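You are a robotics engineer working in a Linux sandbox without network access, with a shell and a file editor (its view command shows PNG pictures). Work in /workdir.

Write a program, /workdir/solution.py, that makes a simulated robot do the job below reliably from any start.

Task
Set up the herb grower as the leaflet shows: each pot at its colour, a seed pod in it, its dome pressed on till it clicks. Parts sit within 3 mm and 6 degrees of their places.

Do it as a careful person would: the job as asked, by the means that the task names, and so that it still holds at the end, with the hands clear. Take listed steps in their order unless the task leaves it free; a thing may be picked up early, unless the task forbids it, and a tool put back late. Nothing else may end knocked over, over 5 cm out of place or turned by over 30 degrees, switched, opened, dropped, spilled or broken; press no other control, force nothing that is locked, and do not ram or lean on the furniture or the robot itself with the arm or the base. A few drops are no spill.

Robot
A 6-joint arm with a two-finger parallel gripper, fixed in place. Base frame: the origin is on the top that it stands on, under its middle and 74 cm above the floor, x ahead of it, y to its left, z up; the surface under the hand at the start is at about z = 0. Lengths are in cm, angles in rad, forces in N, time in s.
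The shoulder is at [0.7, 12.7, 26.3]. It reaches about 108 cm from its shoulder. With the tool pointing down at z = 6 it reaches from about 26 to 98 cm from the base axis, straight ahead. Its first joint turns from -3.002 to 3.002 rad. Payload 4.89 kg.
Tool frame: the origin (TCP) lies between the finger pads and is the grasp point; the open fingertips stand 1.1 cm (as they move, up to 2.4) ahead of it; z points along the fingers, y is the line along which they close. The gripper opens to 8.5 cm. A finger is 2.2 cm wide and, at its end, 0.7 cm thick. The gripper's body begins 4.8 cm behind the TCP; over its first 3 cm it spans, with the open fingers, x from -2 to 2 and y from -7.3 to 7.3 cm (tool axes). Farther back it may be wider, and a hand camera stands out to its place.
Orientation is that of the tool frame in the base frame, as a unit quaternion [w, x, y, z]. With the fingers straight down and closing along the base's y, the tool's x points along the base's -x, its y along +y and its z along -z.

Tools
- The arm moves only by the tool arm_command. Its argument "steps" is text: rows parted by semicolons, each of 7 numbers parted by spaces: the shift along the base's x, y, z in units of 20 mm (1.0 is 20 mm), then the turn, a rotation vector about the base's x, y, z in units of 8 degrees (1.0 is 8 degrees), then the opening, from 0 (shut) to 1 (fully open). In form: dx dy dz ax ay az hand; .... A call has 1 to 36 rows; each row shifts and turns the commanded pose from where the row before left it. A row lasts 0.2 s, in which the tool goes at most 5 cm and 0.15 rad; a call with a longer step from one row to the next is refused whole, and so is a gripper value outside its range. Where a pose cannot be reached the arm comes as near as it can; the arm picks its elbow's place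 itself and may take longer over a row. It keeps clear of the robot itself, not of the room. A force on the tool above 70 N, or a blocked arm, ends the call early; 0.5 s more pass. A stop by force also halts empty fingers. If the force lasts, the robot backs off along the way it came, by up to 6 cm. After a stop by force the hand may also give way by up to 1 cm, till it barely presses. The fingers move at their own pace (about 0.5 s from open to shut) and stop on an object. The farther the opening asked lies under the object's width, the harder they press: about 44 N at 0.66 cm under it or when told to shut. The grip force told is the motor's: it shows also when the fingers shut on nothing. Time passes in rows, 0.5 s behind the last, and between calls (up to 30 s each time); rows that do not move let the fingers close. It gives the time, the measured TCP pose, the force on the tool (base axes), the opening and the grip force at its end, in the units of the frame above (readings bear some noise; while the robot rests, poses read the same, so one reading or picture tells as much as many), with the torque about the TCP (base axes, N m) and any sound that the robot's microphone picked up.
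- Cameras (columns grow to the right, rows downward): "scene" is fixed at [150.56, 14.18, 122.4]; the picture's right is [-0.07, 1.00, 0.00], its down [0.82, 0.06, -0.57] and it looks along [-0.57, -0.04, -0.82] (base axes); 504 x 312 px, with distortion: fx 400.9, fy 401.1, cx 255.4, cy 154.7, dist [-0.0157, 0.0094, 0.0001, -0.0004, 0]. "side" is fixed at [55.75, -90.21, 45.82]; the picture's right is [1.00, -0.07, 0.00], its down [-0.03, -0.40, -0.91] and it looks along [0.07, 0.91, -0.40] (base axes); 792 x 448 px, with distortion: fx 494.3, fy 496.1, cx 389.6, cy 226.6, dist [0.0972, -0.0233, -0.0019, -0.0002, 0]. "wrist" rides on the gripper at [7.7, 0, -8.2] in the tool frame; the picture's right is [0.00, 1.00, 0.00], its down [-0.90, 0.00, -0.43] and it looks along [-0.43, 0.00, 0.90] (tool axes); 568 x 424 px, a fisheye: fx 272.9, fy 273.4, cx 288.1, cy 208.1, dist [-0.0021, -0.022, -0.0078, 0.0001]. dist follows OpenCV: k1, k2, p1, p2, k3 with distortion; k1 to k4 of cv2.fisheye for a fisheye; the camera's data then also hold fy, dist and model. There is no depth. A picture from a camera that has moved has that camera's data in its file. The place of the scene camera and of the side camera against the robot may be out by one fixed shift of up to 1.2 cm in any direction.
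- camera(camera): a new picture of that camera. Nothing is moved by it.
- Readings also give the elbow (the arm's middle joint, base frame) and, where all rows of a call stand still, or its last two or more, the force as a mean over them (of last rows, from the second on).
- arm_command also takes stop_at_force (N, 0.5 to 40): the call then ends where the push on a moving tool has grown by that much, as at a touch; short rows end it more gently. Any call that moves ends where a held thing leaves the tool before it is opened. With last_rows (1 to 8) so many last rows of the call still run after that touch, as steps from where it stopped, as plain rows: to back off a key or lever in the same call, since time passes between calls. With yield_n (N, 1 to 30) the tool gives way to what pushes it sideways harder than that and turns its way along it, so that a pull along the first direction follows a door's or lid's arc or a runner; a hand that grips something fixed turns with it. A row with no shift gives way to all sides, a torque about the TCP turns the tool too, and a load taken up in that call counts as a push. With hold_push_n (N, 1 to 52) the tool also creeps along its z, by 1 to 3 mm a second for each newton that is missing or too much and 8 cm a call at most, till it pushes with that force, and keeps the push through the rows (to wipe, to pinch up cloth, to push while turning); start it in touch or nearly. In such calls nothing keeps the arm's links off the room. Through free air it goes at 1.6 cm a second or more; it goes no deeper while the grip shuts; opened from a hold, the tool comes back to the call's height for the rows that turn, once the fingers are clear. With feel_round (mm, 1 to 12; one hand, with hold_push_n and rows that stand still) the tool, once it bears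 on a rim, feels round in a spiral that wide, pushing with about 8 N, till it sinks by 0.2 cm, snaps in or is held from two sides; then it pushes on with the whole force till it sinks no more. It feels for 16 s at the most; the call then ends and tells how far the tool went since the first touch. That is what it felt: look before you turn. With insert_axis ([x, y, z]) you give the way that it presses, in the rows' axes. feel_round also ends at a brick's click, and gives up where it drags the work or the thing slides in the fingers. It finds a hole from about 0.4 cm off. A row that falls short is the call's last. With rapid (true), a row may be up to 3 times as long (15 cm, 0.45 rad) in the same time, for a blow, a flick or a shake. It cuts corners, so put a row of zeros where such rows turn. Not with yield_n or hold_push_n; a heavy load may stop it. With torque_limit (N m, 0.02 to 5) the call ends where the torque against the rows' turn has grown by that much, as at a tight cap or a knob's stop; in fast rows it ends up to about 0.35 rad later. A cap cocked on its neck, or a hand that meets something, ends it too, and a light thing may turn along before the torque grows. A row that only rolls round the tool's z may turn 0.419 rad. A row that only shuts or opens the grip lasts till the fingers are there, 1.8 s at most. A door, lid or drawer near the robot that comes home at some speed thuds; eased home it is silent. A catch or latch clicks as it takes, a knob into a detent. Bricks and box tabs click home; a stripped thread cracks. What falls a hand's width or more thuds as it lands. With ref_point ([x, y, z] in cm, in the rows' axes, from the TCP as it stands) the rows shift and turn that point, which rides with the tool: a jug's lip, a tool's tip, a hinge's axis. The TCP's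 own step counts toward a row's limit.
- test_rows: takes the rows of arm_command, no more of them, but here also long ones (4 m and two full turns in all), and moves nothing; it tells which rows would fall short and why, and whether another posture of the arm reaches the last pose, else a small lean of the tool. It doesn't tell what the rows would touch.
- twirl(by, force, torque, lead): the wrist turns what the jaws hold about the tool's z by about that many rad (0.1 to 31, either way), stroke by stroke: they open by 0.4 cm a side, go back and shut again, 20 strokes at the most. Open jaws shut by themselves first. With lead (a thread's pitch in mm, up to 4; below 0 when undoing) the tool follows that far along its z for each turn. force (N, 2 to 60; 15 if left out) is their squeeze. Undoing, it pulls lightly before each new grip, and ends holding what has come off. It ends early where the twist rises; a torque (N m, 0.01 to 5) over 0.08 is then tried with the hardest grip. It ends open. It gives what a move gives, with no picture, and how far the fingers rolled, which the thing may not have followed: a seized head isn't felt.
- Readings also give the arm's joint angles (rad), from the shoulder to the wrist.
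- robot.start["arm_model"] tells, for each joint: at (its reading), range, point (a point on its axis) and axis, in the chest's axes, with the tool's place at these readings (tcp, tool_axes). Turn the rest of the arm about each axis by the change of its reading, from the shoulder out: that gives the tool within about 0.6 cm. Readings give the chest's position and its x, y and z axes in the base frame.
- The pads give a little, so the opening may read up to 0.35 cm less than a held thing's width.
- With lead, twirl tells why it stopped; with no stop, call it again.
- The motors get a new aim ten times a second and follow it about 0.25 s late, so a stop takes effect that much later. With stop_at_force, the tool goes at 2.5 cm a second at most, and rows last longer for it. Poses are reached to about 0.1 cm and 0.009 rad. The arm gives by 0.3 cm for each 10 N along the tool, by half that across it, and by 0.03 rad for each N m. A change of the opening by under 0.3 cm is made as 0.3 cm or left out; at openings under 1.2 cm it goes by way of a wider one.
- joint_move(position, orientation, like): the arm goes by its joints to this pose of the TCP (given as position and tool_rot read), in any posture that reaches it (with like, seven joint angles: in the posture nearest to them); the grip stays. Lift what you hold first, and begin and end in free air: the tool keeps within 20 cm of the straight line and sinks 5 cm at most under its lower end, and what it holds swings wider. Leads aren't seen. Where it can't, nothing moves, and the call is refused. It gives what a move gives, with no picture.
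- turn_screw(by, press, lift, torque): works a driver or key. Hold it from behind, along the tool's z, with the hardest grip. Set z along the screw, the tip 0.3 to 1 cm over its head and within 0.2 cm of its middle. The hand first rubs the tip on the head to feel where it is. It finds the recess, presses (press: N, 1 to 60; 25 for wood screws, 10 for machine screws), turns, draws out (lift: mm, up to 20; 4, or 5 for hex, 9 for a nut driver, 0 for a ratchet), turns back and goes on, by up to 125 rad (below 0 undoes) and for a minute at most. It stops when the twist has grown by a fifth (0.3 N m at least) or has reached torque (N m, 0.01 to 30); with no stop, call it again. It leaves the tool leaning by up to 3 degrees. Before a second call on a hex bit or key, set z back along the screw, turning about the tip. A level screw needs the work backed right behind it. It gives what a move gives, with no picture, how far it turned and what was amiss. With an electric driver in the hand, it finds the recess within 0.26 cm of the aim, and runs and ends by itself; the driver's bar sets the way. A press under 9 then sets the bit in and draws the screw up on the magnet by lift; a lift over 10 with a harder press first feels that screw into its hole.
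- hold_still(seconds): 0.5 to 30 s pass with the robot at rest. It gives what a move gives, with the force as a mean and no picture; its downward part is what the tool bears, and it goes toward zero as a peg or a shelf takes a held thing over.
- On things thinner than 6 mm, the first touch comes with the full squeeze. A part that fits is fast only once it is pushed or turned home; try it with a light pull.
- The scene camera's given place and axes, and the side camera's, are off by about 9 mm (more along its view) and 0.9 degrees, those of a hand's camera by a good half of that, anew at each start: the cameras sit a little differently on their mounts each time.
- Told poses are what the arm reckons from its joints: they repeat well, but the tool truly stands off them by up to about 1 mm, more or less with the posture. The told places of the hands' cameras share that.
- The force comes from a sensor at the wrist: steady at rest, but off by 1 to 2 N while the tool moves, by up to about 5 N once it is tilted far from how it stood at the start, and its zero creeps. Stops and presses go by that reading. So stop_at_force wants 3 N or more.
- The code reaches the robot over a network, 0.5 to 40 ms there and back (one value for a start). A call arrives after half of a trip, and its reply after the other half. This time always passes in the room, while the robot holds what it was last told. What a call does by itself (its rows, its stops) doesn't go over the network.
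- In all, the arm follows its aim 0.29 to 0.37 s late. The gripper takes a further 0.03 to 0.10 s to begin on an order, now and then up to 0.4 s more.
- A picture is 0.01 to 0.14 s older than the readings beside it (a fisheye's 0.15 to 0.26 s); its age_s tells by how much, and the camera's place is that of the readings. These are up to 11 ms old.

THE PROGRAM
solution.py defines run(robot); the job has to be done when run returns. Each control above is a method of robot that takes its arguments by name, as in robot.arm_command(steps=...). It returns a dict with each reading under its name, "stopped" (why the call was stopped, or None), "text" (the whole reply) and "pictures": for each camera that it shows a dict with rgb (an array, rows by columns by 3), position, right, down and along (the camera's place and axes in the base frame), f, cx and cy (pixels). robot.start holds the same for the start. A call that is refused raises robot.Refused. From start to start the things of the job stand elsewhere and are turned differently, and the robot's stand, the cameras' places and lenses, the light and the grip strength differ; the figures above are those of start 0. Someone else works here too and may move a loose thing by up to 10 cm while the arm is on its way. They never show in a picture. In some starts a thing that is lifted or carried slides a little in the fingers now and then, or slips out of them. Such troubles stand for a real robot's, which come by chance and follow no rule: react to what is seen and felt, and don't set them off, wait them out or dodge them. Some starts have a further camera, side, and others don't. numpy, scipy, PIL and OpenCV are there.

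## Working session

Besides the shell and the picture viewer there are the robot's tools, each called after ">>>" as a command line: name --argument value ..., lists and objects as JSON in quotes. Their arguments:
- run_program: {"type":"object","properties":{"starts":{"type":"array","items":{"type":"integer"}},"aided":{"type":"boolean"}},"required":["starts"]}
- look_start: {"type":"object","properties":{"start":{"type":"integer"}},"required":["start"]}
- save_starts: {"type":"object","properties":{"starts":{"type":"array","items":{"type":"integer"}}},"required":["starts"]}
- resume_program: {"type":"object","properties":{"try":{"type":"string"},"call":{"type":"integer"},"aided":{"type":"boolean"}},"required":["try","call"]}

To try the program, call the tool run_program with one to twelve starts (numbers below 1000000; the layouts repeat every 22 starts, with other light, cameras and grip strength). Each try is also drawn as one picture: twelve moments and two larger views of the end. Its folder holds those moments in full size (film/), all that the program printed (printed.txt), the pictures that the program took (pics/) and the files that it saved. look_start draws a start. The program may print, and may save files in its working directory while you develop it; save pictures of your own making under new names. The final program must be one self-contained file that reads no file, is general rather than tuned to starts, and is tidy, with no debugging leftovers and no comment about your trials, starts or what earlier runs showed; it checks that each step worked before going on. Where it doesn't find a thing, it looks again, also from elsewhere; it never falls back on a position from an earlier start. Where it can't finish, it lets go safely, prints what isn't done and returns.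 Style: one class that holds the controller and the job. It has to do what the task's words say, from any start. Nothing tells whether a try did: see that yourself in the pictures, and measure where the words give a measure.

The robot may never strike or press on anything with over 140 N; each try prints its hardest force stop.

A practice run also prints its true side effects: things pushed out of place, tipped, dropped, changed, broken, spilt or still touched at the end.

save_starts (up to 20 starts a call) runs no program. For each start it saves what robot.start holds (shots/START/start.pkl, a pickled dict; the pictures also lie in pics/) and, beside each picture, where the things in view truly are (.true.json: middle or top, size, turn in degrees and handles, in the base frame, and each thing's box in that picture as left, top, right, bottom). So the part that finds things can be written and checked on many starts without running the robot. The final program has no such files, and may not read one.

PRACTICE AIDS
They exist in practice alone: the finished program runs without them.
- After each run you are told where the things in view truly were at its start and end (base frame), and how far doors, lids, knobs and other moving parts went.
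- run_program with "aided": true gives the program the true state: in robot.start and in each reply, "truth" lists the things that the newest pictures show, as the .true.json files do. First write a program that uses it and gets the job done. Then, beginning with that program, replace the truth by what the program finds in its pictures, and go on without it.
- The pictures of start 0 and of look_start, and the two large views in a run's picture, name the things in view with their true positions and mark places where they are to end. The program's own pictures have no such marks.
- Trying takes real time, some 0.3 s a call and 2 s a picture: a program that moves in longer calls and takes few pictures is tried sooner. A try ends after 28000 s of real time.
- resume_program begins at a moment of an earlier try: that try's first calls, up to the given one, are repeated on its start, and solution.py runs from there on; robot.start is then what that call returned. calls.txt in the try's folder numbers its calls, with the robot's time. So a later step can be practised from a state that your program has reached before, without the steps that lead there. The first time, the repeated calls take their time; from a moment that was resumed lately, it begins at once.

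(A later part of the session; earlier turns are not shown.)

```bash
cd /workdir && sed -n 941,1330p solution.py
```

```text
class Gardener:
    """Sets up the herb grower in the leaflet's order, with the hand camera as its eye."""

    def __init__(self, robot):
        self.robot = robot
        self.opening = FULL_GAP
        self.mount = np.eye(4)
        self.kinds = kit()
        self.stand = obstacle("stand", stand_shape(), pose(), 0.5)
        self.things, self.stock, self.built, self.overview, self.shunned = [], [], [], [], []
        self.base = self.table = self.outline = self.held = self.post_axis = None
        self.clicked = False
        self.read(robot.start)
        self.learn_arm(robot.start)

    # ------------------------------------------------------------ the arm's geometry

    def learn_arm(self, start):
        model = start["arm_model"]
        points, spins = np.array(model["point"]), np.array(model["axis"])
        side = spins[1]
        in_plane = points - np.outer(points @ side, side)
        self.shoulder = points[0] + start["chest position"]
        self.upper_arm = np.linalg.norm(in_plane[3] - in_plane[1])
        self.forearm = np.linalg.norm(in_plane[4] - in_plane[3])
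        self.side_step = (points[5] - points[0]) @ side
        self.wrist_step = (points[5] - points[6]) @ spins[5]
        self.hand_length = (model["tcp"] - points[5]) @ spins[6]
        self.limits = np.delete(np.array(model["range"]), 2, 0) + (0.06, -0.06)
        self.limits[2, 0], self.limits[4], self.limits[5] = 0.2, (0.35, np.pi - 0.35), (-3, 3)
        self.camera_in_tool = inverse(self.tool) @ told_pose(start["pictures"]["wrist"])

    def joints(self, frame):
        """The joint angles for a tool pose in the elbow-up posture, or None if it is out of reach."""
        x_axis, z_axis = frame[:3, 0], frame[:3, 2]
        wrist = frame[:3, 3] - self.hand_length * z_axis - self.shoulder
        spread = np.hypot(wrist[0], wrist[1])
        if spread < self.side_step + 4:
            return None
        pan = bearing(wrist) - np.arcsin(self.side_step / spread)
        out, side = heading(pan), heading(pan + np.pi / 2)
        slope = np.arctan2(-z_axis[2], z_axis @ out)
        link = np.sin(slope) * out + np.cos(slope) * Z
        bend = wrist - self.wrist_step * link
        radius, height = bend @ out, bend[2]
        cosine = (radius ** 2 + height ** 2 - self.upper_arm ** 2 - self.forearm ** 2) / (
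            2 * self.upper_arm * self.forearm)
        if abs(cosine) > 1:
            return None
        elbow = np.arccos(cosine)
        lift = np.arctan2(radius, height) - np.arctan2(self.forearm * np.sin(elbow),
                                                       self.upper_arm + self.forearm * cosine)
        angles = np.array([pan, lift, elbow, lift + elbow + np.pi / 2 - slope, np.arccos(np.clip(z_axis @ side, -1, 1)),
                           np.arctan2(frame[:3, 1] @ link, -x_axis @ link)])
        return angles if np.all((angles > self.limits[:, 0]) & (angles < self.limits[:, 1])) else None

    def forward(self, angles):
        """The tool pose for these joint angles, and balls (centre, radius) that cover the forearm and the wrist."""
        pan, lift, elbow, pitch, swing, roll = angles
        out, side = heading(pan), heading(pan + np.pi / 2)
        slope = lift + elbow + np.pi / 2 - pitch
        upper, lower, link = (np.sin(a) * out + np.cos(a) * Z for a in (lift, lift + elbow, slope))
        z_axis = np.sin(swing) * np.cross(side, link) + np.cos(swing) * side
        x_axis = -np.cos(roll) * link - np.sin(roll) * np.cross(z_axis, link)
        end = self.shoulder + self.upper_arm * upper + self.forearm * lower
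        bend = end + self.side_step * side
        tcp = bend + self.wrist_step * link + self.hand_length * z_axis
        centres = [end - 20 * lower, end - 10 * lower, end, (end + bend) / 2, bend, bend + self.wrist_step * link / 2]
        return (pose(tcp, np.column_stack([x_axis, np.cross(z_axis, x_axis), z_axis])),
                np.column_stack([centres, np.full(len(centres), 5.5)]))

    def clearance(self, frames, balls, but=(), floor=MAT_TOP):
        """How near the hand (these balls) and the arm come to anything at these tool poses; -inf if out of reach.
        The fingers may come as low as floor."""
        postures = [self.joints(frame) for frame in frames]
        if any(angles is None for angles in postures):
            return -np.inf
        hand = np.vstack([np.column_stack([apply(frame, balls[:, :3]), balls[:, 3]]) for frame in frames])
        whole = np.vstack([hand] + [self.forward(angles)[1] for angles in postures])
        least = min(5.0, np.min(whole[:, 2] - whole[:, 3] - np.where(whole[:, 3] < 1.2, floor, MAT_TOP)))
        for other in [self.stand] + without(self.things, but):
            near = hand if other is self.stand else whole
            near = near[np.linalg.norm(near[:, :3] - other.pose[:3, 3], axis=1) - near[:, 3] < other.shape.reach + 5]
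            if len(near):
                gaps = other.shape.field(apply(inverse(other.pose), near[:, :3])) - near[:, 3]
                least = min(least, gaps.min() - other.kind.margin)
        return least

    def strain(self, frame):
        """How awkward a tool pose is for the arm."""
        angles = self.joints(frame)
        return (angle_between(frame[:3, 2], -Z) + 0.08 * angles[5] ** 2 + 4 * max(0, 0.6 - angles[2])
                + 3 * max(0, angles[2] - 2.55) + 2 * max(0, abs(angles[4] - np.pi / 2) - 0.8))

    def carried(self):
        """Balls that cover the hand and what it holds, with room for that to slide."""
        balls = hand_balls(max(self.gap, self.opening))
        if self.held:
            skin = apply(self.held.in_hand, self.held.shape.skin)
            balls = np.vstack([balls, np.column_stack([skin, np.full(len(skin), 1.5)])])
        return balls

    # ------------------------------------------------------------ moving

    def read(self, reply):
        w, x, y, z = reply["tool_rot"]
        self.tool = pose(reply["position"], Rotation.from_quat([x, y, z, w]).as_matrix())
        self.gap, self.squeeze = reply["finger_gap"], reply["gripper_force"]
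        sounds = " ".join(words for words in reply.get("text", "").splitlines() if words.startswith("heard"))
        self.clicked = self.clicked or "snap" in sounds or "click" in sounds

    def rows(self, path, pace):
        """Rows that lead from where the tool stands through these poses; pace is the longest step on each leg."""
        rows, last = [], self.tool
        for frame, step in zip(path, np.broadcast_to(pace, len(path))):
            shift, spin = frame[:3, 3] - last[:3, 3], turn_vector(frame[:3, :3] @ last[:3, :3].T)
            count = int(max(np.linalg.norm(shift) / step, np.linalg.norm(spin) / (0.035 * step)) + 0.999) or 1
            numbers = [*(shift / 2 / count), *(np.degrees(spin) / 8 / count), self.opening / FULL_GAP]
            rows += [" ".join(f"{number:.5f}" for number in numbers)] * count
            last = frame
        return rows

    def follow(self, path, pace=4.0, **options):
        """Pass through these poses. Returns why the move was stopped, or None."""
        rows = self.rows(path, pace)
        for first in range(0, len(rows), 36):
            reply = self.robot.arm_command(steps=";".join(rows[first:first + 36]), **options)
            self.read(reply)
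            if reply["stopped"]:
                return reply["stopped"]
        return None

    def hover(self, goal):
        """Come down on a pose nearby. The arm ignores tiny steps, so each correction ends in a short stroke."""
        for _ in range(3):
            if self.follow([shifted(goal, 0.5 * Z), goal], (0.5, 0.17), stop_at_force=6):
                return
            if np.linalg.norm((self.tool - goal)[:2, 3]) < 0.03 and distance(self.tool, goal)[1] < 0.005:
                return

    def set_fingers(self, opening):
        self.opening = float(np.clip(opening, 0, FULL_GAP))
        self.follow([self.tool] * 2)

    def sweep(self, start, end):
        """Tool poses on the way from one pose to another when all joints turn evenly."""
        first, last = self.joints(start), self.joints(end)
        if first is None or last is None:
            return [end]
        fine = [self.forward(first + part * (last - first))[0] for part in np.linspace(0, 1, 7)]
        length = max(np.max(np.array(distance(a, b)) / (3.9, 0.135)) for a, b in zip(fine, fine[1:]))
        parts = np.linspace(0, 1, int(6 * length) + 2)[1:-1]
        return [self.forward(first + part * (last - first))[0] for part in parts] + [end]

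    def raised(self, frame, balls, height):
        """This pose, lifted till nothing of the hand is lower than height, and drawn in where that is out of reach."""
        bottom = np.min(apply(frame, balls[:, :3])[:, 2] - balls[:, 3])
        lifted = shifted(frame, Z * max(0, height - bottom))
        inwards = unit((self.shoulder - frame[:3, 3]) * (1, 1, 0))
        for step in (0, 2, 4, 6, 9, 12, 16, -3, -6, -10):
            if self.joints(shifted(lifted, step * inwards)) is not None:
                return shifted(lifted, step * inwards)
        return lifted

    def route(self, goal):
        """The lowest way up, across and down to the goal that keeps clear of everything, or None."""
        balls, but = self.carried(), [self.held]
        ends = [self.clearance([end], balls, but) for end in (self.tool, goal)]
        if ends[1] == -np.inf:
            return None
        shift, spin = distance(self.tool, goal)
        if shift < 5 and spin < 0.3 and self.clearance(self.sweep(self.tool, goal), balls, but) > min(*ends, 2) - 0.3:
            return [goal]
        ways = []
        for height in range(12, 42, 3):
            top, over = self.raised(self.tool, balls, height), self.raised(goal, balls, height)
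            legs = [self.sweep(self.tool, top), self.sweep(top, over), self.sweep(over, goal)]
            needs = (min(ends[0], 2) - 0.3, 2, min(ends[1], 2) - 0.3)
            lack = max(need - self.clearance(leg, balls, but) for leg, need in zip(legs, needs))
            ways.append((lack, [frame for leg in legs for frame in leg]))
            if lack <= 0:
                break
        lack, way = min(ways, key=lambda entry: entry[0])
        if lack > 1.2:
            return None
        return self.lowered(way, balls) if self.held else way

    def lowered(self, way, balls):
        """The same way as low as the things below it allow, so that a part that slips has not far to fall."""
        loose = [self.base] + [part for part in without(self.things, self.built + [self.held]) if part.kind.grips]
        frames, heights = [self.tool] + way, []
        for frame in frames:
            hand = apply(frame, balls[:, :3])
            low = hand[hand[:, 2] < hand[:, 2].min() + 6, :2]
            level = max([2] + [highest(part.shape, part.pose) for part in loose
                               if cdist(low, apply(part.pose, part.shape.skin)[:, :2]).min() < NUDGED + 2])
            spare, sink = np.min(hand[:, 2] - balls[:, 3]) - level, 0
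            while sink + 1 <= spare and self.clearance([shifted(frame, -(sink + 1) * Z)], balls, [self.held]) > 1.2:
                sink += 1
            heights.append(frame[2, 3] - sink)
        heights[0], heights[-1] = self.tool[2, 3], way[-1][2, 3]
        progress = np.cumsum([0] + [np.linalg.norm((a - b)[:2, 3]) for a, b in zip(frames, way)])
        slopes = np.max(np.array(heights) - np.abs(progress[:, None] - progress), 1)
        frames = [shifted(frame, min(0, height - frame[2, 3]) * Z) for frame, height in zip(frames, slopes)]
        return [frame for last, frame in zip(frames, frames[1:-1]) if max(distance(last, frame)) > 0.02] + way[-1:]

    def travel(self, goal):
        """Go to a pose through free air, and tell whether the tool got there."""
        way = self.route(goal)
        return way is not None and not self.follow(way, 2.5 if self.held else 4.0) and distance(self.tool, goal)[0] < 1

    # ------------------------------------------------------------ looking

    def camera_pose(self, point, direction, pitch, reach, dip=0.0):
        """The tool pose that shows a point from this far, along direction and pitch away from plumb, and by the angle
        dip above the middle of the picture."""
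        along = np.sin(pitch) * heading(direction) - np.cos(pitch) * Z
        eye = pose(point - reach * along, axes(along, heading(direction + np.pi / 2)) @ turn(-dip * X))
        return eye @ inverse(self.camera_in_tool @ self.mount)

    def picture(self):
        self.read(self.robot.hold_still(seconds=0.5))
        return make_view(self.robot.camera(camera="wrist")["pictures"]["wrist"], self.tool, self.gap, self.mount)

    def survey(self, swing=0):
        """Pictures of the whole table from high above everything on it; swing (degrees) shifts them all."""
        if not self.held:
            self.opening = FULL_GAP
        self.follow([self.raised(self.tool, self.carried(), 35)])
        views = []
        for radius, azimuth, pitch in SURVEY:
            direction = np.radians(azimuth + swing)
            eye = self.shoulder * (1, 1, 0) + radius * heading(direction) + 44 * Z
            goal = self.raised(self.camera_pose(eye, direction, pitch, 0), self.carried(), 28)
            self.follow(self.sweep(self.tool, goal))
            views.append(self.picture())
        return views

    def look_at(self, point, turns, pitch, reach, count=1, dip=0.0):
        """Pictures of a point from the first of these directions (from the radial one) that the arm can take."""
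        views = []
        for spin in turns:
            for lean in (pitch, pitch + 0.25, pitch + 0.5):
                goal = self.camera_pose(point, bearing(point - self.shoulder) + spin, lean, reach, dip)
                if len(views) < count and self.clearance([goal], self.carried(), [self.held]) > 2 and self.travel(goal):
                    views.append(self.picture())
                    break
        return views

    def known(self, name):
        return [part for part in self.things if part.kind.name == name]

    def add(self, name, views):
        """Look in the views for the things of a kind that are missing, and tell whether all are known now."""
        item = self.kinds[name]
        missing = item.count - len(self.known(name))
        if missing:
            views = [unexplained(view, self.things) for view in views]
            for part in find(item, views, self.table, WORKSPACE, self.things, missing)[:missing]:
                if part.score > 0.36:
                    self.note_down(part)
        return len(self.known(name)) == item.count

    def note_down(self, part):
        """Of the post's two ends, the one that first lay nearer to the arm is its foot."""
        self.things.append(part)
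        if part.kind.name == "post":
            if self.post_axis is None:
                self.post_axis = centre_of(part.shape, part.pose) - self.shoulder
            if part.pose[:3, 2] @ self.post_axis < 0:
                part.pose = part.pose @ pose(POST_LENGTH * Z, turn(X * np.pi))

    def learn_camera(self):
        """Find the base and the deck, and learn from them how the hand camera truly sits."""
        for swing in SWINGS:
            self.things, views = [], self.survey(swing)
            self.table = table_tint(views)
            if self.add("base", views) and self.add("deck", views):
                self.add("leaflet", views)
                self.base = self.things[0]
                middle = apply(self.base.pose, 7 * Z)
                for turns, pitch in (((1.7, 1.3, 2.1), 0.55), ((0, 0.4, -0.4), 0.15), ((-1.7, -1.3, -2.1), 0.55)):
                    views += self.look_at(middle, turns, pitch, 32)
                self.things, self.built = self.things[:2], [self.base]
                self.mount = calibrate(views, self.things, self.mount)
                return views
        raise RuntimeError("the base and the deck were not found")

    def take_stock(self):
        """Find everything on the table."""
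        views = self.overview = self.learn_camera()
        self.add("leaflet", views)
        self.things += heaps(views, self.table, self.things)
        if not all([self.add(name, views) for name in self.kinds]):
            views = self.survey(SWINGS[1])
            for name in self.kinds:
                self.add(name, views)
        self.stock = [Record(**vars(part)) for part in self.things]
        feet = np.vstack([apply(part.pose, part.shape.skin) for part in self.things])
        self.outline = cv2.convexHull(np.float32(feet[feet[:, 2] < 3, :2]))[:, 0]

    def read_labels(self):
        """The kind of pot that the label at each of the deck's holes asks for."""
        deck, = self.known("deck")
        pots = [item for item in self.kinds.values() if item.name.endswith(" pot")]
        white = self.kinds["post"].tint
        labels = np.array([label_tint(self.overview, deck, x) - self.table - white for x, _ in DECK_HOLES])
        kinship = unit(labels[:, :2]) @ unit([(item.tint - white)[:2] for item in pots]).T
        return [pots[k].name for k in linear_sum_assignment(kinship, maximize=True)[1]]

    def spot(self, name, views, last=None):
        """Look in the views for a part that may lie anywhere, or round the point where it was last. Check the likely
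        places from near by, and tell whether it was found."""
        item, scene = self.kinds[name], (self.table, self.things)
        views = [unexplained(view, self.things) for view in views]
        region = WORKSPACE if last is None else [(middle - 30, middle + 30) for middle in last[:2]]
        rough = find(item, views, self.table, region, self.things, perches=PERCHES)
        if last is not None and item.shape.reach > 12:
            rough = distinct(rough + [match(item, item.shape, guess, views, *scene)
                                      for guess in leaning_guesses(item, views, self.table, last)])
        rough = [part for part in rough if np.hypot(*(centre_of(part.shape, part.pose) - self.shoulder)[:2]) < REACH]
        for part in distinct(settle(part, views, *scene) for part in rough[:4]):
            if part.score > 0.27:
                middle = centre_of(part.shape, part.pose)
                close = self.look_at(middle, AROUND, 0.45, 20 + part.shape.reach, count=3)
                close = [unexplained(view, self.things) for view in close] + best_views(views, middle, 3 - len(close))
                part = settle(part, close, *scene)
                if part.score > 0.36:
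                    self.track(part, close)
                    self.note_down(part)
                    return True
        return False

    def search(self, name, last=None):
        """Look for a missing part round the point where it was last, then all over the table."""
        if last is not None:
            views = self.look_at(last * (1, 1, 0), AROUND, 0.3, 38, count=3)
            if views and self.spot(name, views, last):
                return
        for swing in SWINGS:
            if self.spot(name, self.survey(swing)):
                return

    def lose(self, part):
        """Forget where a part was, and look for it."""
        self.things = without(self.things, [part])
        if part.kind.name == "post":
            self.post_axis = part.pose[:3, 2]
        self.search(part.kind.name, centre_of(part.shape, part.pose))

    def track(self, part, views):
        """Measure a loose part again where it was last seen, and tell whether the newest view shows it there."""
        lean, others = 0.05 if part.shape.round else 0.008, without(self.things, [part])
        trials = rest_guesses(part, views[-1].eye[:3, 3])
        found = best_fit(part.shape, trials, views, (0.3, 0.3, 0.04, lean, lean, 0.05), others=others)
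        if agreement(part.shape, found.pose, views[-1:], others) < 0.3:
            return False
        part.pose = found.pose
        return True

    def move_built(self, base_pose):
        level = pose(base_pose[:3, 3] * (1, 1, 0), axes(Z, base_pose[:3, 0]))
        change = level @ inverse(self.base.pose)
        for part in self.built:
            part.pose = change @ part.pose

    def track_base(self, views):
        """Measure the base again, with all that is built on it, and tell whether it is still there."""
        found = fit(self.base.shape, self.base.pose, views, (0.3, 0.3, 0.01, 0.0005, 0.0005, 0.02), (3.1, 2, 1.3, 0.9),
                    without(self.things, [self.base]))
        if found.score > 0.3:
            self.move_built(found.pose)
        return found.score > 0.3

    def find_base(self):
        """Look past the held part for the base, which may have been moved."""
        middle, skin = apply(self.base.pose, 7 * Z), apply(self.held.in_hand, self.held.shape.skin)
        views = [masked(view, apply(view.tool, skin)) for dip in (0.6, 0.35)
                 for view in self.look_at(middle, AROUND, 0, 42, 3, dip)]
        region = [(centre - 32, centre + 32) for centre in middle[:2]]
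        others = without(self.things, self.built + [self.held])
        matches = find(self.base.kind, views, self.table, region, others) if views else []
        if matches and matches[0].score > 0.2:
            self.move_built(matches[0].pose)
            self.track_base(views)

    def track_held(self, view, slides):
        """Measure how the held part sits between the fingers; it may have slid or swung in them."""
        part = self.held
        part.pose = self.tool @ part.in_hand
```

```bash
cd /workdir && sed -n 1330,1697p solution.py; sed -n 1,21p solution.py; sed -n 214,256p solution.py
```

```text
        part.pose = self.tool @ part.in_hand
        pads = apply(self.tool, grid([-1, 0, 1], [0], fingertip(self.gap) - np.arange(3)))
        pivot, across, upward = pads[4], self.tool[:3, 1], self.tool[:3, :3] @ part.upward
        trials = [(shifted(swung(part.pose, pivot, swing * across), -slide * Z),
                   0.12 * bool(slide) + 0.18 * bool(swing))
                  for slide in slides for swing in part.kind.swing * np.array([0, -3.3, 3.3, -8.3, 8.3])]
        trials[1:] = [trial for trial in trials[1:] if part.shape.field(apply(inverse(trial[0]), pads)).min() < 0]
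        vertical, sideways = np.outer(upward, upward), np.outer(across, across)
        stiffness = block_diag(np.eye(3) / 0.15 ** 2 + vertical / 0.04 ** 2 + sideways / 0.08 ** 2,
                               (np.eye(3) - sideways) / 0.01 ** 2 + sideways / part.kind.swing ** 2)
        lever = np.eye(6)
        lever[:3, 3:] = np.cross(pivot - part.pose[:3, 3], np.eye(3))
        found = best_fit(part.shape, trials, [view], lever.T @ stiffness @ lever, (2.5, 1.8, 1.3, 0.9),
                         without(self.things, [part]))
        if found.score > 0.33:
            part.pose, part.in_hand = found.pose, inverse(self.tool) @ found.pose

    def track_seat(self, view, step):
        """The pose of a step's seat, from the edges of its support round the seat's rim; None if it is gone."""
        base_seen, support = self.track_base([view]), step.support
        shape = excerpt(support.shape, step.rim, step.extent)
        found = fit(shape, support.pose, [view], (0.07, 0.07, 0.005, 0.0005, 0.0005, 0.002), (1.5, 1, 0.8),
                    without(self.things, [support]))
        if base_seen or found.score > 0.45:
            return (found.pose if found.score > 0.3 else support.pose) @ step.place
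        return None

    # ------------------------------------------------------------ choosing how to hold a part

    def ways(self, part, frame, tool_on_part, openings, rolls=(0,)):
        """Each tool pose that holds a part at this pose and can come and go freely, with its cost."""
        if len(part.kind.twins) > 1 and abs(frame[2, 2]) < 0.9:
            frame = pose(frame[:3, 3], axes(frame[:3, 2], Z))
        floor = np.clip(lowest(part.shape, frame), 0, MAT_TOP)
        ways = []
        for twin in part.kind.twins:
            for roll in rolls:
                tool = frame @ twin @ pose(rotation=turn(Z * roll)) @ tool_on_part
                if tool[2, 2] > -0.25 or abs(tool[2, 1]) > 0.35 + abs(roll):
                    continue
                path = [tool, backed(tool, 2), backed(tool, 7), shifted(tool, 3 * Z)]
                room = self.clearance(path, hand_balls(max(openings)), [part], floor)
                if room > 0.03:
                    room = min(room, self.clearance([tool], hand_balls(min(openings)), [part], floor))
                failures = sum(np.all(np.array(distance(tool, other)) < (2, 0.4)) for other in self.shunned)
                if room > 0.03 and failures < 2:
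                    cost = self.strain(tool) + 3 * abs(roll) + 2 * abs(tool[2, 1]) - min(room, 1.2) + 2 * failures
                    ways.append(Record(cost=cost, tool=tool, frame=frame @ twin, twin=twin))
        return ways

    def ways_to_put(self, part, hold, tool_on_part, targets):
        """Each way to bring a part that is held so to any of the targets, the cheapest first."""
        found = []
        for place in targets:
            frame = shifted(place.pose, hold.drop * Z * (place.rim is not None))
            for way in self.ways(part, frame, tool_on_part, (hold.width, hold.width + LET_GO)):
                way.cost, way.target = way.cost + place.cost, place
                if place.rim is not None:
                    eye = shifted(way.tool, part.kind.depth * Z) @ self.camera_in_tool
                    way.cost += sum(hidden_by(other.shape, other.pose, place.rim[None] + 0.2 * Z, eye[:3, 3], 0)[0]
                                    for other in without(self.built, [part]))
                found.append(way)
        return sorted(found, key=lambda way: way.cost)

    def plan(self, part, frame, grips, targets):
        """The best way to take a part at this pose so that it can be brought to one of the targets, or None."""
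        best = None
        for hold in grips:
            takes = self.ways(part, frame, hold.pose, (hold.width, hold.opening), hold.rolls)
            puts = takes and self.ways_to_put(part, hold, hold.pose, targets)
            if puts:
                take = min(takes, key=lambda way: way.cost)
                cost = hold.cost + take.cost + puts[0].cost
                if best is None or cost < best.cost:
                    best = Record(cost=cost, part=part, hold=hold, tool=take.tool)
        return best

    @staticmethod
    def seat_target(step):
        return target(step.support.pose @ step.place, rim=apply(step.support.pose, step.rim))

    def stopovers(self, part, step):
        """Poses on bare table in which a part can be laid down, and what it costs to fit it from there."""
        points, room = bare_spots(self.overview, self.table, self.outline, self.stock + without(self.things, [part]))
        cells = np.argwhere(room > 2.5)[::7]
        remoteness = np.abs(np.linalg.norm((points[tuple(cells.T)] - self.shoulder)[:, :2], axis=1) - 65)
        targets = []
        for rest in part.kind.rests if len(cells) else ():
            for yaw in np.arange(8 if rest.period else 1) * np.pi / 4:
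                frame = pose(rotation=turn(Z * yaw)) @ rest.pose
                frame = shifted(frame, -centre_of(part.kind.shape, frame) * (1, 1, 0))
                covered = cells[:, None] + np.round(apply(frame, part.kind.shape.skin)[:, :2] / CELL).astype(int)
                least = room[tuple(np.clip(covered, 0, np.array(room.shape) - 1).T)].min(0)
                merit = np.minimum(least, 3) - remoteness / 20
                best = merit.argmax()
                frame = shifted(frame, points[tuple(cells[best])])
                onward = least[best] > 0.7 and self.plan(part, frame, part.kind.grips, [self.seat_target(step)])
                if onward:
                    targets.append(target(frame, onward.cost - merit[best]))
        if part.kind.name == "dome" and part.pose[2, 2] < 0:
            targets += [tipped for upright in targets for tipped in tipped_targets(upright)]
        return targets

    # ------------------------------------------------------------ taking a part and letting it go

    def holding(self):
        """Whether the part taken is still between the fingers."""
        return self.squeeze > 3 and self.gap < self.held.hold.width + 0.8

    def take(self, plan):
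        """Take a part as planned, and tell whether it came along."""
        part, hold, tool = plan.part, plan.hold, plan.tool
        self.opening = hold.opening
        if not self.travel(backed(plan.tool, 7)):
            self.shunned.append(plan.tool)
            return False
        views = []
        for back, pace in ((3, 0.5), (0, 0.3)):
            views.append(self.picture())
            if not self.track(part, views):
                self.follow([backed(plan.tool, 7)], 1.5)
                self.lose(part)
                return False
            ways = self.ways(part, part.pose, hold.pose, (hold.width, hold.opening), hold.rolls)
            ways = [way.tool for way in ways if np.all(np.array(distance(way.tool, tool)) < (1.5, 0.35))]
            if not ways:
                return False
            tool = min(ways, key=lambda way: distance(way, tool)[1])
            stopped = self.follow([backed(tool, back + 2.5), backed(tool, back)], (0.5, pace), stop_at_force=5)
            if distance(self.tool, backed(tool, back))[0] > 0.5:
                self.shunned.append(plan.tool)
                self.follow([backed(tool, 7)], 1.5)
                return False
        if stopped:
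            self.follow([shifted(self.tool, 0.25 * Z)])
        part.in_hand = part.as_taken = self.centred_in_hand(hold, inverse(self.tool) @ tool)
        part.origin, part.upward = part.pose, self.tool[2, :3]
        self.set_fingers(hold.shut)
        self.held, part.shape, part.hold = part, part.kind.shape, hold
        if self.holding():
            self.follow([shifted(self.tool, max(3, part.kind.depth + 0.5) * Z)], 0.8)
        else:
            self.shunned.append(plan.tool)
        return self.holding()

    @staticmethod
    def centred_in_hand(hold, miss):
        """How a part sits in the hand that misses its grip by this much; the closing fingers centre it."""
        return pose(miss[:3, 3] * (1, 0, 1)) @ inverse(hold.pose)

    def let_go(self):
        """Open the fingers a little and draw them back from the part."""
        part, self.held = self.held, None
        part.pose = self.tool @ part.in_hand
        self.set_fingers(max(part.hold.width, self.gap) + LET_GO)
        self.follow([backed(self.tool, 6)], 1.5)

    def lay_down(self, targets):
        """Set the held part down on the table at the best of these poses, and look how it lies."""
        part = self.held
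        for way in self.ways_to_put(part, part.hold, inverse(part.in_hand), targets)[:4]:
            above, *approach = [shifted(way.tool, offset) for offset in way.target.approach]
            if self.holding() and self.travel(above):
                self.follow(approach, (0.3, 0.12), stop_at_force=way.target.force)
                self.let_go()
                self.lose(part)
                return

    # ------------------------------------------------------------ fitting a part

    def insert(self, step):
        """Bring the held part into its seat, and tell whether it went in. If not, it is lifted well clear."""
        part = self.held
        ways = self.ways_to_put(part, part.hold, inverse(part.in_hand), [self.seat_target(step)])
        if not ways:
            return False
        above = shifted(ways[0].tool, (part.kind.depth - part.hold.drop + 5) * Z)
        if not self.travel(above):
            if self.holding():
                self.shunned.append(ways[0].tool)
            return False
        if self.lower_in(step, ways[0].twin):
            return True
        self.follow([shifted(self.tool, max(0, above[2, 3] - self.tool[2, 3]) * Z)], 1.0)
        return False

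    def lower_in(self, step, twin):
        """Lower the held part from above its seat. Where it meets the rim, the hand has felt how high the part
        hangs; it looks again and tries a little aside."""
        part, depth, drop = self.held, self.held.kind.depth, self.held.hold.drop
        aside, slides, stuck = np.zeros(3), SLIDES, False

        def goal(height):
            return shifted(seat @ twin @ inverse(part.in_hand), aside + height * Z)

        def look():
            view = self.picture()
            if not self.holding():
                return None
            self.track_held(view, slides)
            return self.track_seat(view, step)

        seat = look()
        if seat is None:
            return False
        self.follow([goal(depth + 3.5), goal(depth + 0.8)], 0.45, stop_at_force=4)
        for aside in PROBES:
            seat = look()
            if seat is None:
                return False
            self.hover(goal(depth + 0.6))
            self.clicked = False
            stopped = self.follow([goal(max(depth - 0.8, -0.5))], 0.12, stop_at_force=4)
            if not stopped or self.tool[2, 3] < goal(depth - 0.45)[2, 3]:
                path = [goal(drop)] if drop else [goal(min(0.4, depth - 0.8)), goal(-0.6)]
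                self.follow(path, (0.25, 0.12)[:len(path)], stop_at_force=10)
            height = self.tool[2, 3] - goal(0)[2, 3]
            past_rim = (self.tool @ part.as_taken)[2, 3] - seat[2, 3] < depth - 0.6
            if not self.holding():
                return False
            if height < drop + max(0.4, (depth - drop) / 3) or (past_rim and stuck):
                return True
            if not past_rim:
                frame = self.tool @ (part.in_hand if height > depth - 0.45 else part.as_taken)
                part.in_hand = inverse(self.tool) @ shifted(frame, (seat[2, 3] + depth - frame[2, 3]) * Z)
                slides = (0,)
            stuck = past_rim
            self.follow([shifted(self.tool, (goal(depth + 0.6)[2, 3] - self.tool[2, 3]) * Z)], 0.5)
        return False

    def seated(self, part, step):
        """Look whether a part that has left the hand sits in its seat, from elsewhere too if that is in doubt."""
        name, seat, others = part.kind.name, step.support.pose @ step.place, without(self.things, [part])
        play = 0.8 if name == "lamp" else 0.4  # the lamp's weight leans the post in its socket
        trials = [(shifted(seat, rise * Z), 0.12 * bool(rise)) for rise in (0, 0.6, 1.2)]
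        slack, spreads = (0.15, 0.15, 0.05, 0.03, 0.03, 0.02), (3.1, 2, 1.3, 0.9)
        views = [self.picture()]
        for more in (name == "post", True):
            if more:
                views += self.look_at(centre_of(part.shape, seat), AROUND[1:], 0.6, 26, count=2)
            found = best_fit(part.shape, trials, views, slack, spreads, others)
            part.pose = found.pose
            there = (found.score > 0.3 and paint(part, views, self.table, others) > 0.04 if part.shape.round
                     else found.score > (0.6 if name == "deck" else 0.4))
            offset = (found.pose - seat)[:3, 3]
            if there and abs(offset[2]) < 0.4 and np.linalg.norm(offset) < play and found.pose[2, 2] > 0.995:
                lean = 0.01 if name == "post" else 0.001
                snug = (0.07, 0.07, 0.005, lean, lean, 0.01)
                part.pose = fit(part.shape, seat, views, snug, spreads[1:], others).pose
                return True
        if not there:
            self.lose(part)
        return False

    def press(self, dome):
        """Press on a dome with the closed fingertips, harder and harder, and tell whether it clicked."""
        top = apply(dome.pose, DOME_HEIGHT * Z) + (fingertip(0) + 0.7) * Z
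        tools = [pose(top, axes(-Z, heading(angle))) for angle in np.arange(12) * np.pi / 6]
        tools = [tool for tool in tools if self.clearance([tool], hand_balls(0), [dome]) > 0.5]
        tools.sort(key=lambda tool: distance(tool, self.tool)[1] + self.strain(tool))
        self.opening = 0.0
        if not tools or not self.travel(shifted(tools[0], 3 * Z)):
            return False
        self.hover(pose(top, self.tool[:3, :3]))
        if not self.follow([shifted(self.tool, -1.6 * Z)], 0.15, stop_at_force=8) and not self.clicked:
            self.follow([shifted(self.tool, 5 * Z)], 1.5)
            self.lose(dome)
            return False
        for force in (20, 30, 40):
            if not self.clicked:
                self.follow([shifted(self.tool, -2 * Z)], 0.15, stop_at_force=force)
        if not self.clicked:
            self.follow([self.tool] * 10, hold_push_n=52)
        self.follow([shifted(self.tool, 4 * Z)], 1.5)
        return self.clicked

    def fetch(self, step):
        """Get a part for this step into the hand, laying it down elsewhere first where that is needed to fit it."""
        loose = without(self.known(step.name), self.built)
        if not loose:
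            self.search(step.name)
            if not without(self.known(step.name), self.built):
                raise RuntimeError(f"no {step.name} was found")
            return False
        plans = [self.plan(part, part.pose, part.kind.grips, [self.seat_target(step)]) for part in loose]
        if any(plans):
            return self.take(min(filter(None, plans), key=lambda plan: plan.cost))
        for part in loose:
            targets = [place for place in self.stopovers(part, step)
                       if distance(place.pose, part.pose)[0] > 2 or place.pose[:3, 2] @ part.pose[:3, 2] < 0.9]
            plan = self.plan(part, part.pose, part.kind.grips + part.kind.moving_grips, targets)
            if plan:
                if self.take(plan):
                    self.lay_down(targets)
                return False
        self.shunned = []
        self.lose(loose[0])
        return False

    def free_hand(self, step):
        """Lay down what the hand still holds; look for what it has lost."""
        part = self.held
        if part and self.holding():
            self.follow([self.raised(self.tool, self.carried(), 14)], 1.5)
            self.lay_down(self.stopovers(part, step) + [target(part.origin, 9.0)])
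        if self.held and not self.holding():
            self.let_go()
            self.lose(part)

    def install(self, name, support, place):
        """Fit a part of this kind at a place on its support, and return it."""
        item = self.kinds[name]
        rim = np.array(place) + (LAMP_CAP + (item.depth,) if name == "lamp" else item.depth * Z)
        step = Record(name=name, support=support, place=pose(place), rim=rim, extent=20 if name == "deck" else 8)
        for _ in range(TRIES):
            if self.held or self.fetch(step):
                part = self.held
                fitted = self.insert(step)
                if not fitted and self.holding():
                    self.find_base()
                    fitted = self.insert(step)
                over_seat = np.linalg.norm((self.tool @ part.in_hand - support.pose @ step.place)[:2, 3]) < 2
                if fitted or (over_seat and not self.holding()):
                    self.let_go()
                    if self.seated(part, step) and (name != "dome" or self.clicked or self.press(part)):
                        self.built.append(part)
                        return part
            self.free_hand(step)
        raise RuntimeError(f"the {name} could not be fitted")

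    # ------------------------------------------------------------ the job

    def work(self):
        self.take_stock()
        colours = self.read_labels()
        deck = self.install("deck", self.base, (0, -1.5, 6.2))
        self.install("gauge", deck, (*GAUGE_HOLE, 0.8 - 4.95))
        pots = [self.install(name, deck, (*hole, 0.8 - 3.58)) for name, hole in zip(colours, DECK_HOLES)]
        for pot in pots:
            self.install("pod", pot, (0, 0, 0.38))
        for pot in pots:
            self.install("dome", pot, (0, 0, 3.9))
        post = self.install("post", self.base, (*SOCKET, 7 - SOCKET_DEPTH))
        self.install("lamp", post, (-LAMP_CAP[0], -LAMP_CAP[1], POST_LENGTH - CAP_DEPTH))

    def leave(self):
        """Set down whatever is still held, and lift the hand clear."""
        if self.held:
            bottom = lowest(self.held.shape, self.tool @ self.held.in_hand)
            self.follow([shifted(self.tool, -bottom * Z)], 0.3, stop_at_force=4)
            self.let_go()
        self.follow([self.raised(self.tool, self.carried(), 36)])

    def not_done(self):
        """The parts that are not fitted yet."""
        fitted = [part.kind.name for part in self.built]
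        return [name for name, item in self.kinds.items() if item.grips for _ in range(item.count - fitted.count(name))]


def run(robot):
    gardener = Gardener(robot)
    try:
        gardener.work()
        print("The herb grower is set up.")
    except Exception as trouble:
        print(f"Stopped: {trouble}. Not fitted: {', '.join(gardener.not_done())}.")
    finally:
        gardener.leave()
"""Sets up the herb grower: deck, gauge, pots by their labels, pods, domes, post and lamp.

The hand camera surveys the table, and models of the kit's parts are fitted to the edges in its pictures. Each part is
measured again just before it is taken, and once more in the hand above its seat. It is lowered under a force limit and
then checked in its seat. A part that has been moved or has slipped is looked for and taken anew.
"""
from types import SimpleNamespace as Record

import cv2
import numpy as np
from numpy.linalg import inv as inverse
from scipy.linalg import block_diag
from scipy.optimize import linear_sum_assignment
from scipy.spatial.distance import cdist
from scipy.spatial.transform import Rotation

# ---------------------------------------------------------------- geometry (cm, rad)

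X, Y, Z = np.eye(3)



# ---------------------------------------------------------------- the hand

FULL_GAP = 8.5


def fingertip(gap):
    """How far the fingertips stand ahead of the TCP at this opening."""
    return np.sqrt(5.7 ** 2 - (gap / 2 - 0.5) ** 2) - 3.25


def hand_balls(gap):
    """Balls (centre, radius) that cover the hand and its camera, in the tool's axes."""
    half, tip = gap / 2, fingertip(gap)
    finger = [(x, half + 0.35, tip - back, 0.35) for x in (-0.8, 0, 0.8) for back in (0.3, 1, 1.8, 2.6, 3.4)]
    finger += [(x, half + 0.85, tip - back, 0.5) for x in (-0.35, 0.35) for back in (1.3, 2.2, 3.1)]
    finger += [(x, half + out, tip - back, 1.1) for x in (-0.8, 0.8) for out, back in ((1.2, 4.7), (2.1, 5.6))]
    finger += [(x, y, -6.3, 1.4) for x in (-0.6, 0.6) for y in (1, 2.8, 4.2 + 0.2 * gap)]
    body = [(0, 0, -11, 3.9), (0, 0, -14.5, 3.9), (0, 0, -19, 4.3), (0, 0, -24, 5.5), (-4.3, 0, -9, 1.8)]
    camera = [(8.5, -1.5, -10, 2.6), (8.5, 1.5, -10, 2.6), (5, 0, -12, 2.2)]
    return np.vstack([finger, np.array(finger) * (1, -1, 1, 1), body, camera])


def stand_shape():
    """The plate and the column that the arm is mounted on."""
    plate = rectangle(25, 17, -10, -4)
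    return solid([prism(plate, 0, 10.6, cell=0.2), prism(circle(8.5, 6), 0, 34, cell=0.2)],
                 block_edges(plate, 0, 10.6, 2))


# ---------------------------------------------------------------- the kit and what else stands on the table

DECK_HOLES = [(-10.5 + 6 * k, 0.8) for k in range(4)]
GAUGE_HOLE = (12.2, -0.8)
LABEL_ROW = -2.9
SOCKET, SOCKET_DEPTH = (0.0, 4.6), 3.5
LAMP_CAP, CAP_DEPTH = (0.0, 3.1), 3.0
POST_LENGTH, DOME_HEIGHT = 20.0, 3.4
MAT_TOP, RAIL_TOP = 0.8, 1.6
FLOORS = (0.0, MAT_TOP, RAIL_TOP, 7.0)
PERCHES = (3.2, 7.0, 8.6)  # a part may fall on the lamp or into a hole, on the base or the deck, or on a pot
```

```bash
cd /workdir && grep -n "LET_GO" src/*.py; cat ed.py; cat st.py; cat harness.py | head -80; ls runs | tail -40
```

```text
src/e_arm.py:10:LET_GO = 0.8  # how much wider than a part the fingers open to leave it
src/g_job.py:29:            for way in self.ways(part, frame, tool_on_part, (hold.width, hold.width + LET_GO)):
src/g_job.py:128:        self.set_fingers(max(part.hold.width, self.gap) + LET_GO)
def sub(p,a,b,n=1):
    p='/workdir/'+p; s=open(p).read(); assert s.count(a)>=1,(p,a); open(p,'w').write(s.replace(a,b) if n==0 else s.replace(a,b,n))
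def between(p,a,b,new):
    p='/workdir/'+p; s=open(p).read(); i=s.index(a); j=s.index(b,i) if b else len(s); open(p,'w').write(s[:i]+new+s[j:])
"""state(run,n): an offline Gardener as it stood at picture n of a logged run"""
from t10 import *
def state(run,n,S=None):
    S=S or load(run); s=S[n]; i=int(run.split('start')[1])%22
    g=Gardener(Record(start=pickle.load(open(f'/workdir/shots/{i}/start.pkl','rb'))))
    st=[x for x in pickle.load(open(f'runs/{run}/steps.pkl','rb')) if x and x['call']<=s['call']][-1]
    g.mount,g.table,g.outline,g.tool,g.gap=st['mount'],st['table'],st['outline'],s['tool'],s['gap']
    g.things=[thing(g.kinds[m],P) for m,P in s['things'] if m!='heap']; g.base=g.things[0]
    B=[st['things'][j] for j in st['built']]
    g.built=[t for t in g.things if any(m==t.kind.name and np.linalg.norm((P-t.pose)[:3,3])<1 for m,P,_ in B)]
    g.overview=[view(run,dict(S[k],mount=g.mount)) for k in sorted(S)[:13]]; g.things+=heaps(g.overview,g.table,g.things)
    g.stock=[thing(g.kinds[m],P) for m,P,_ in pickle.load(open(f'runs/{run}/steps.pkl','rb'))[0]['things'] if m!='heap']
    return g
def step_for(g,name):
    kn=lambda n:[t for t in g.built if t.kind.name.endswith(n)]
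    sup,place={'deck':lambda:(g.base,(0,-1.5,6.2)),'gauge':lambda:(kn('deck')[0],(*GAUGE_HOLE,.8-4.95)),'pot':lambda:(kn('deck')[0],(*DECK_HOLES[len(kn('pot'))],.8-3.58)),
      'pod':lambda:(kn('pot')[len(kn('pod'))],(0,0,.38)),'dome':lambda:(kn('pot')[len(kn('dome'))],(0,0,3.9)),'post':lambda:(g.base,(*SOCKET,3.5)),'lamp':lambda:(kn('post')[0],(0,-3.1,17))}[name.split()[-1]]()
    item=g.kinds[name]; rim=np.array(place)+(LAMP_CAP+(item.depth,) if name=='lamp' else item.depth*Z)
    return Record(name=name,support=sup,place=pose(place),rim=rim)

# ================================================================ practice harness (not part of the final program)
_MESS, _DROP, _SEAT, _SHIFT = {}, {}, 0, {}
_rng = np.random.default_rng(1)
def _mess(self, name, support, place, rests):
    """Lay a part of this kind down in these rests, one after the other."""
    item = self.kinds[name]
    step = Record(name=name, support=support, place=pose(place), rim=np.array(place) + item.depth * Z)
    parts = without(self.known(name), self.built)
    for r in rests:
        for attempt in range(3):
            part = parts[0] if any(parts[0] is t for t in self.things) else self.things[-1]
            spots = [centre_of(item.shape, t.pose) * (1, 1, 0) for t in self.stopovers(part, step)][:3]
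            frames = [pose(rotation=turn(Z * k * np.pi / 4)) @ (item.rests[r] if r < 9 else resting(item.shape, r, 0)).pose for k in range(8)]
            T = [target(shifted(f, s - centre_of(item.shape, f) * (1, 1, 0)), _rng.random()) for f in frames for s in spots]
            plan = self.plan(part, part.pose, item.grips + item.moving_grips, T)
            _w('MESS', name, r, plan)
            if plan and self.take(plan):
                self.lay_down(T); break
    keep = self.things[-1]
    return [p for p in without(self.known(name), self.built) if p is not keep]
_install2 = Gardener.install
def _inst2(self, name, support, place):
    if _RESUME and len(_saved) < _RESUME['k']: return _install2(self, name, support, place)
    key = name.split()[-1]
    if support is None: _saved.append(None); _w('SKIPPED', name); return None
    if _MESS.get(key):
        others = _mess(self, name, support, place, _MESS[key].pop(0))
        known = self.known
        self.known = lambda n: known(n) if _state.get('adding') else without(known(n), others)
    _state['drops'] = int(_rng.random() < _DROP.get(key, 0)); _state['seat'] = _rng.random() < _SEAT and key != 'lamp'
    _state['shift'] = _rng.random() < _SHIFT.get(key, 0) and np.linalg.norm(self.stock[0].pose[:2, 3] - (48.7, 0.9)) > 0.5; _state['skip'] = int(key == 'post' and _rng.random() < 0.5)
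    try: return _install2(self, name, support, place)
    except RuntimeError as e:
        _w('FAILED', name, str(e)); print('FAILED', name, e)
        if self.held: self.let_go()
        if key == 'deck': raise
    finally: self.__dict__.pop('known', None)
Gardener.install = _inst2
_add2 = Gardener.add
def _add(self, *a, **k):
    _state['adding'] = True
    try: return _add2(self, *a, **k)
    finally: _state['adding'] = False
Gardener.add = _add
_travel2 = Gardener.travel
def _trav(self, goal):
    way = self.held and _state.get('drops', 0) > 0 and self.route(goal)
    if not way or len(way) < 3: return _travel2(self, goal)
    if _state['skip']:
        _state['skip'] = 0; return _travel2(self, goal)
    _state['drops'] -= 1
    rows = self.rows(way, 2.5); k = int(_rng.integers(1, min(len(rows), 33)))
    wide = '%.4f' % min(1, (self.gap + 0.7) / FULL_GAP)
    rows = rows[:k] + [r.rsplit(' ', 1)[0] + ' ' + wide for r in rows[k:k + 3]]
    self.read(self.robot.arm_command(steps=';'.join(rows)))
    _w('DROP', self.held.kind.name, k, 'of', len(self.rows(way, 2.5)), 'bottom', lowest(self.held.shape, self.tool @ self.held.in_hand))
    self.follow([self.tool] * 2)
    return False
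Gardener.travel = _trav
_init2 = Gardener.__init__
def _init(self, robot):
    global _rng
    _rng = np.random.default_rng(int(np.asarray(robot.start['pictures']['wrist']['rgb'], np.int64).sum()))
    _init2(self, robot)
Gardener.__init__ = _init
_hover2 = Gardener.hover
def _hov(self, goal):
    _hover2(self, goal)
    if self.held and _state.get('seat'):
        _state['seat'] = False; keep = self.opening
        _w('DROP over seat', self.held.kind.name); self.set_fingers(self.gap + 0.7); self.set_fingers(keep)
Gardener.hover = _hov
_insert2 = Gardener.insert
def _ins(self, step):
    if _state.get('shift') and not _state['drops']:
        _state['shift'] = False; off = _rng.uniform(1, 10) * heading(_rng.uniform(0, 7)); spin = _rng.uniform(-0.4, 0.4)
        _w('SHIFT', off, spin); self.move_built(shifted(swung(self.base.pose, self.base.pose[:3, 3], spin * Z), off))
    return _insert2(self, step)
Gardener.insert = _ins
023_start406
023_start407
023_start408
023_start410
024_start418
024_start419
024_start421
024_start422
024_start425
024_start426
024_start427
024_start431
024_start434
024_start435
024_start436
024_start437
025_start442
025_start443
025_start445
025_start446
025_start448
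025_start450
025_start451
025_start452
025_start454
025_start455
025_start456
025_start460
026_start462
026_start463
026_start465
026_start466
026_start469
026_start471
026_start475
026_start476
026_start479
026_start480
026_start481
026_start483
```

```bash
cd /workdir && for r in 024_start427 025_start460; do echo == $r; tail -28 runs/$r/log.txt | cut -c1-200; done
```

```text
== 024_start427
1007.0 c543    take -> True 
1007.0 c543 >> insert lamp
1014.4 c544     . 33  [56.16 10.85 32.73] F [1.10 0.90 -0.70] gap 2.81 31.70 
1014.4 c544    travel <56.13 10.80 32.73 tilt144.1 yaw-121.8> -> True 
1015.4 c546   note held fit0.71<52.94 11.54 28.46 tilt0.2 yaw-121.8> <52.94 11.55 28.47 tilt0.1 yaw-121.8>
1015.4 c546    track_held pic119 (0,0.40,0.80,1.30,..7) -> None TRUE[53.0, 11.5, 30.3] y-122.0 t0 err[-0.02 0.01 -0.04] in_hand<-1.60 3.09 4.08 tilt143.9 yaw-0.0>
1015.4 c546   note base fit0.47<51.73 12.27 0.00 tilt0.0 yaw-122.0>
1015.4 c546   note seat fit0.00<55.63 9.85 3.50 tilt0.1 yaw-122.0>
1018.5 c547     . 10 {'stop_at_force': 4} [56.29 10.76 28.54] F [0.50 1.30 0.20] gap 2.81 32.90 
1019.5 c549   note held fit0.71<53.07 11.52 24.30 tilt0.4 yaw-121.8> <53.07 11.49 24.30 tilt0.5 yaw-121.8>
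1019.5 c549    track_held pic120 (0,0.40,0.80,1.30,..7) -> None TRUE[53.1, 11.4, 26.1] y-122.0 t1 err[0.01 0.08 -0.00] in_hand<-1.62 3.11 4.07 tilt144.0 yaw-0.0>
1019.5 c549   note base fit0.49<51.71 12.30 0.00 tilt0.0 yaw-121.9>
1019.5 c549   note seat fit0.00<55.61 9.88 3.50 tilt0.1 yaw-122.0>
1021.5 c550     . 4 {'stop_at_force': 6} [56.18 10.70 28.33] F [0.60 1.50 -0.30] gap 2.81 32.10 
1023.1 c551     . 5 {'stop_at_force': 6} [56.19 10.81 28.35] F [1.10 1.10 -0.50] gap 2.81 31.80 
1024.6 c552     . 4 {'stop_at_force': 6} [56.18 10.79 28.32] F [1.30 1.10 -0.30] gap 2.81 31.90 
1027.6 c553     . 12 {'stop_at_force': 4} [56.22 10.75 26.87] F [0.40 1.30 -0.10] gap 2.81 32.00 
1031.3 c554     . 16 {'stop_at_force': 10} [56.27 10.76 24.75] F [0.80 1.00 1.60] gap 2.81 32.30 stopped in row 16: the force on the tool changed by as much as was asked; the commanded pose now lies o
1031.3 c554   note height 0.02 [0.00 0.00 0.00]
1031.3 c554    insert -> True 
1031.3 c554 >> let_go
1032.5 c555     . 2  [56.23 10.76 24.73] F [1.20 1.20 1.30] gap 3.67 0.30 
1034.0 c556     . 4  [58.05 13.75 29.56] F [1.10 0.50 1.00] gap 3.67 0.10 
1034.0 c556    let_go -> None 
1035.0 c558   note seated fit0.57<52.89 11.93 20.49 tilt2.1 yaw-122.3> <52.98 11.50 20.50 tilt0.1 yaw-122.0> 0.17
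1035.0 c558    seated lamp<52.97 11.49 20.50 tilt0.1 yaw-122.0> lamp -> True TRUE[52.8, 12.0, 22.2] y-122.0 t3 err[0.21 -0.55 0.10]
1035.0 c558    install -> lamp<52.97 11.49 20.50 tilt0.1 yaw-122.0> 
1036.4 c559     . 3  [58.07 13.74 38.49] F [1.20 1.20 0.60] gap 3.67 0.00 
== 025_start460
 954.0 c500 >> insert lamp
 962.0 c501     . 36  [51.47 11.54 32.76] F [1.10 -1.70 -0.80] gap 2.81 39.60 
 962.9 c502     . 1  [51.47 11.54 32.74] F [1.10 -1.80 -0.70] gap 2.81 39.60 
 962.9 c502    travel <51.49 11.53 32.75 tilt155.9 yaw-136.4> -> True 
 963.9 c504   note held fit0.66<54.15 9.78 28.51 tilt0.4 yaw43.4> <54.13 9.79 28.49 tilt0.1 yaw43.6>
 963.9 c504    track_held pic109 (0,0.40,0.80,1.30,..7) -> None TRUE[54.1, 9.7, 30.3] y43.0 t0 err[0.00 0.12 0.00] in_hand<1.06 -3.12 4.16 tilt156.1 yaw-179.8>
 963.9 c504   note base fit0.69<55.21 8.71 -0.00 tilt0.0 yaw43.7>
 963.9 c504   note seat fit0.71<52.07 12.03 3.50 tilt0.1 yaw43.5>
 967.1 c505     . 10 {'stop_at_force': 4} [51.62 11.55 28.58] F [0.70 -1.30 0.10] gap 2.81 40.10 
 968.1 c507   note held fit0.63<54.23 9.79 24.32 tilt0.3 yaw43.4> <54.30 9.80 24.35 tilt0.4 yaw43.4>
 968.1 c507    track_held pic110 (0,0.40,0.80,1.30,..7) -> None TRUE[54.2, 9.8, 26.2] y43.0 t0 err[-0.02 0.03 -0.08] in_hand<1.12 -3.08 4.16 tilt156.1 yaw-179.7>
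 968.1 c507   note base fit0.58<55.14 8.68 -0.00 tilt0.0 yaw43.7>
 968.1 c507   note seat fit0.59<51.97 12.00 3.50 tilt0.2 yaw43.5>
 970.1 c508     . 4 {'stop_at_force': 6} [51.42 11.49 28.37] F [0.70 -1.60 -0.40] gap 2.81 39.50 
 971.6 c509     . 4 {'stop_at_force': 6} [51.43 11.52 28.41] F [1.00 -1.50 -0.40] gap 2.81 39.80 
 973.4 c510     . 4 {'stop_at_force': 6} [51.40 11.47 28.34] F [0.70 -1.30 -0.80] gap 2.81 40.40 
 976.4 c511     . 12 {'stop_at_force': 4} [51.43 11.52 27.06] F [1.00 -1.30 -0.50] gap 2.81 40.00 
 980.4 c512     . 17 {'stop_at_force': 10} [51.44 11.52 24.74] F [0.80 -1.70 1.60] gap 2.81 40.60 stopped in row 17: the force on the tool changed by as much as was asked; the commanded pose now lies 
 980.4 c512   note height -0.03 [0.00 0.00 0.00]
 980.4 c512    insert -> True 
 980.4 c512 >> let_go
 981.7 c513     . 2  [51.45 11.50 24.74] F [0.90 -1.90 0.30] gap 3.63 0.00 
 983.1 c514     . 4  [49.69 9.75 30.17] F [1.20 -1.40 0.10] gap 3.63 0.10 
 983.1 c514    let_go -> None 
 984.2 c516   note seated fit0.61<54.20 9.43 20.47 tilt2.8 yaw43.9> <54.04 9.77 20.51 tilt0.2 yaw43.5> 0.81
 984.2 c516    seated lamp<54.05 9.71 20.51 tilt0.2 yaw44.1> lamp -> True TRUE[54.3, 9.3, 22.2] y44.0 t3 err[-0.30 0.45 0.11]
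 984.2 c516    install -> lamp<54.05 9.71 20.51 tilt0.2 yaw44.1> 
 985.6 c517     . 3  [49.69 9.76 38.50] F [0.80 -1.60 -0.10] gap 3.63 0.20 
```

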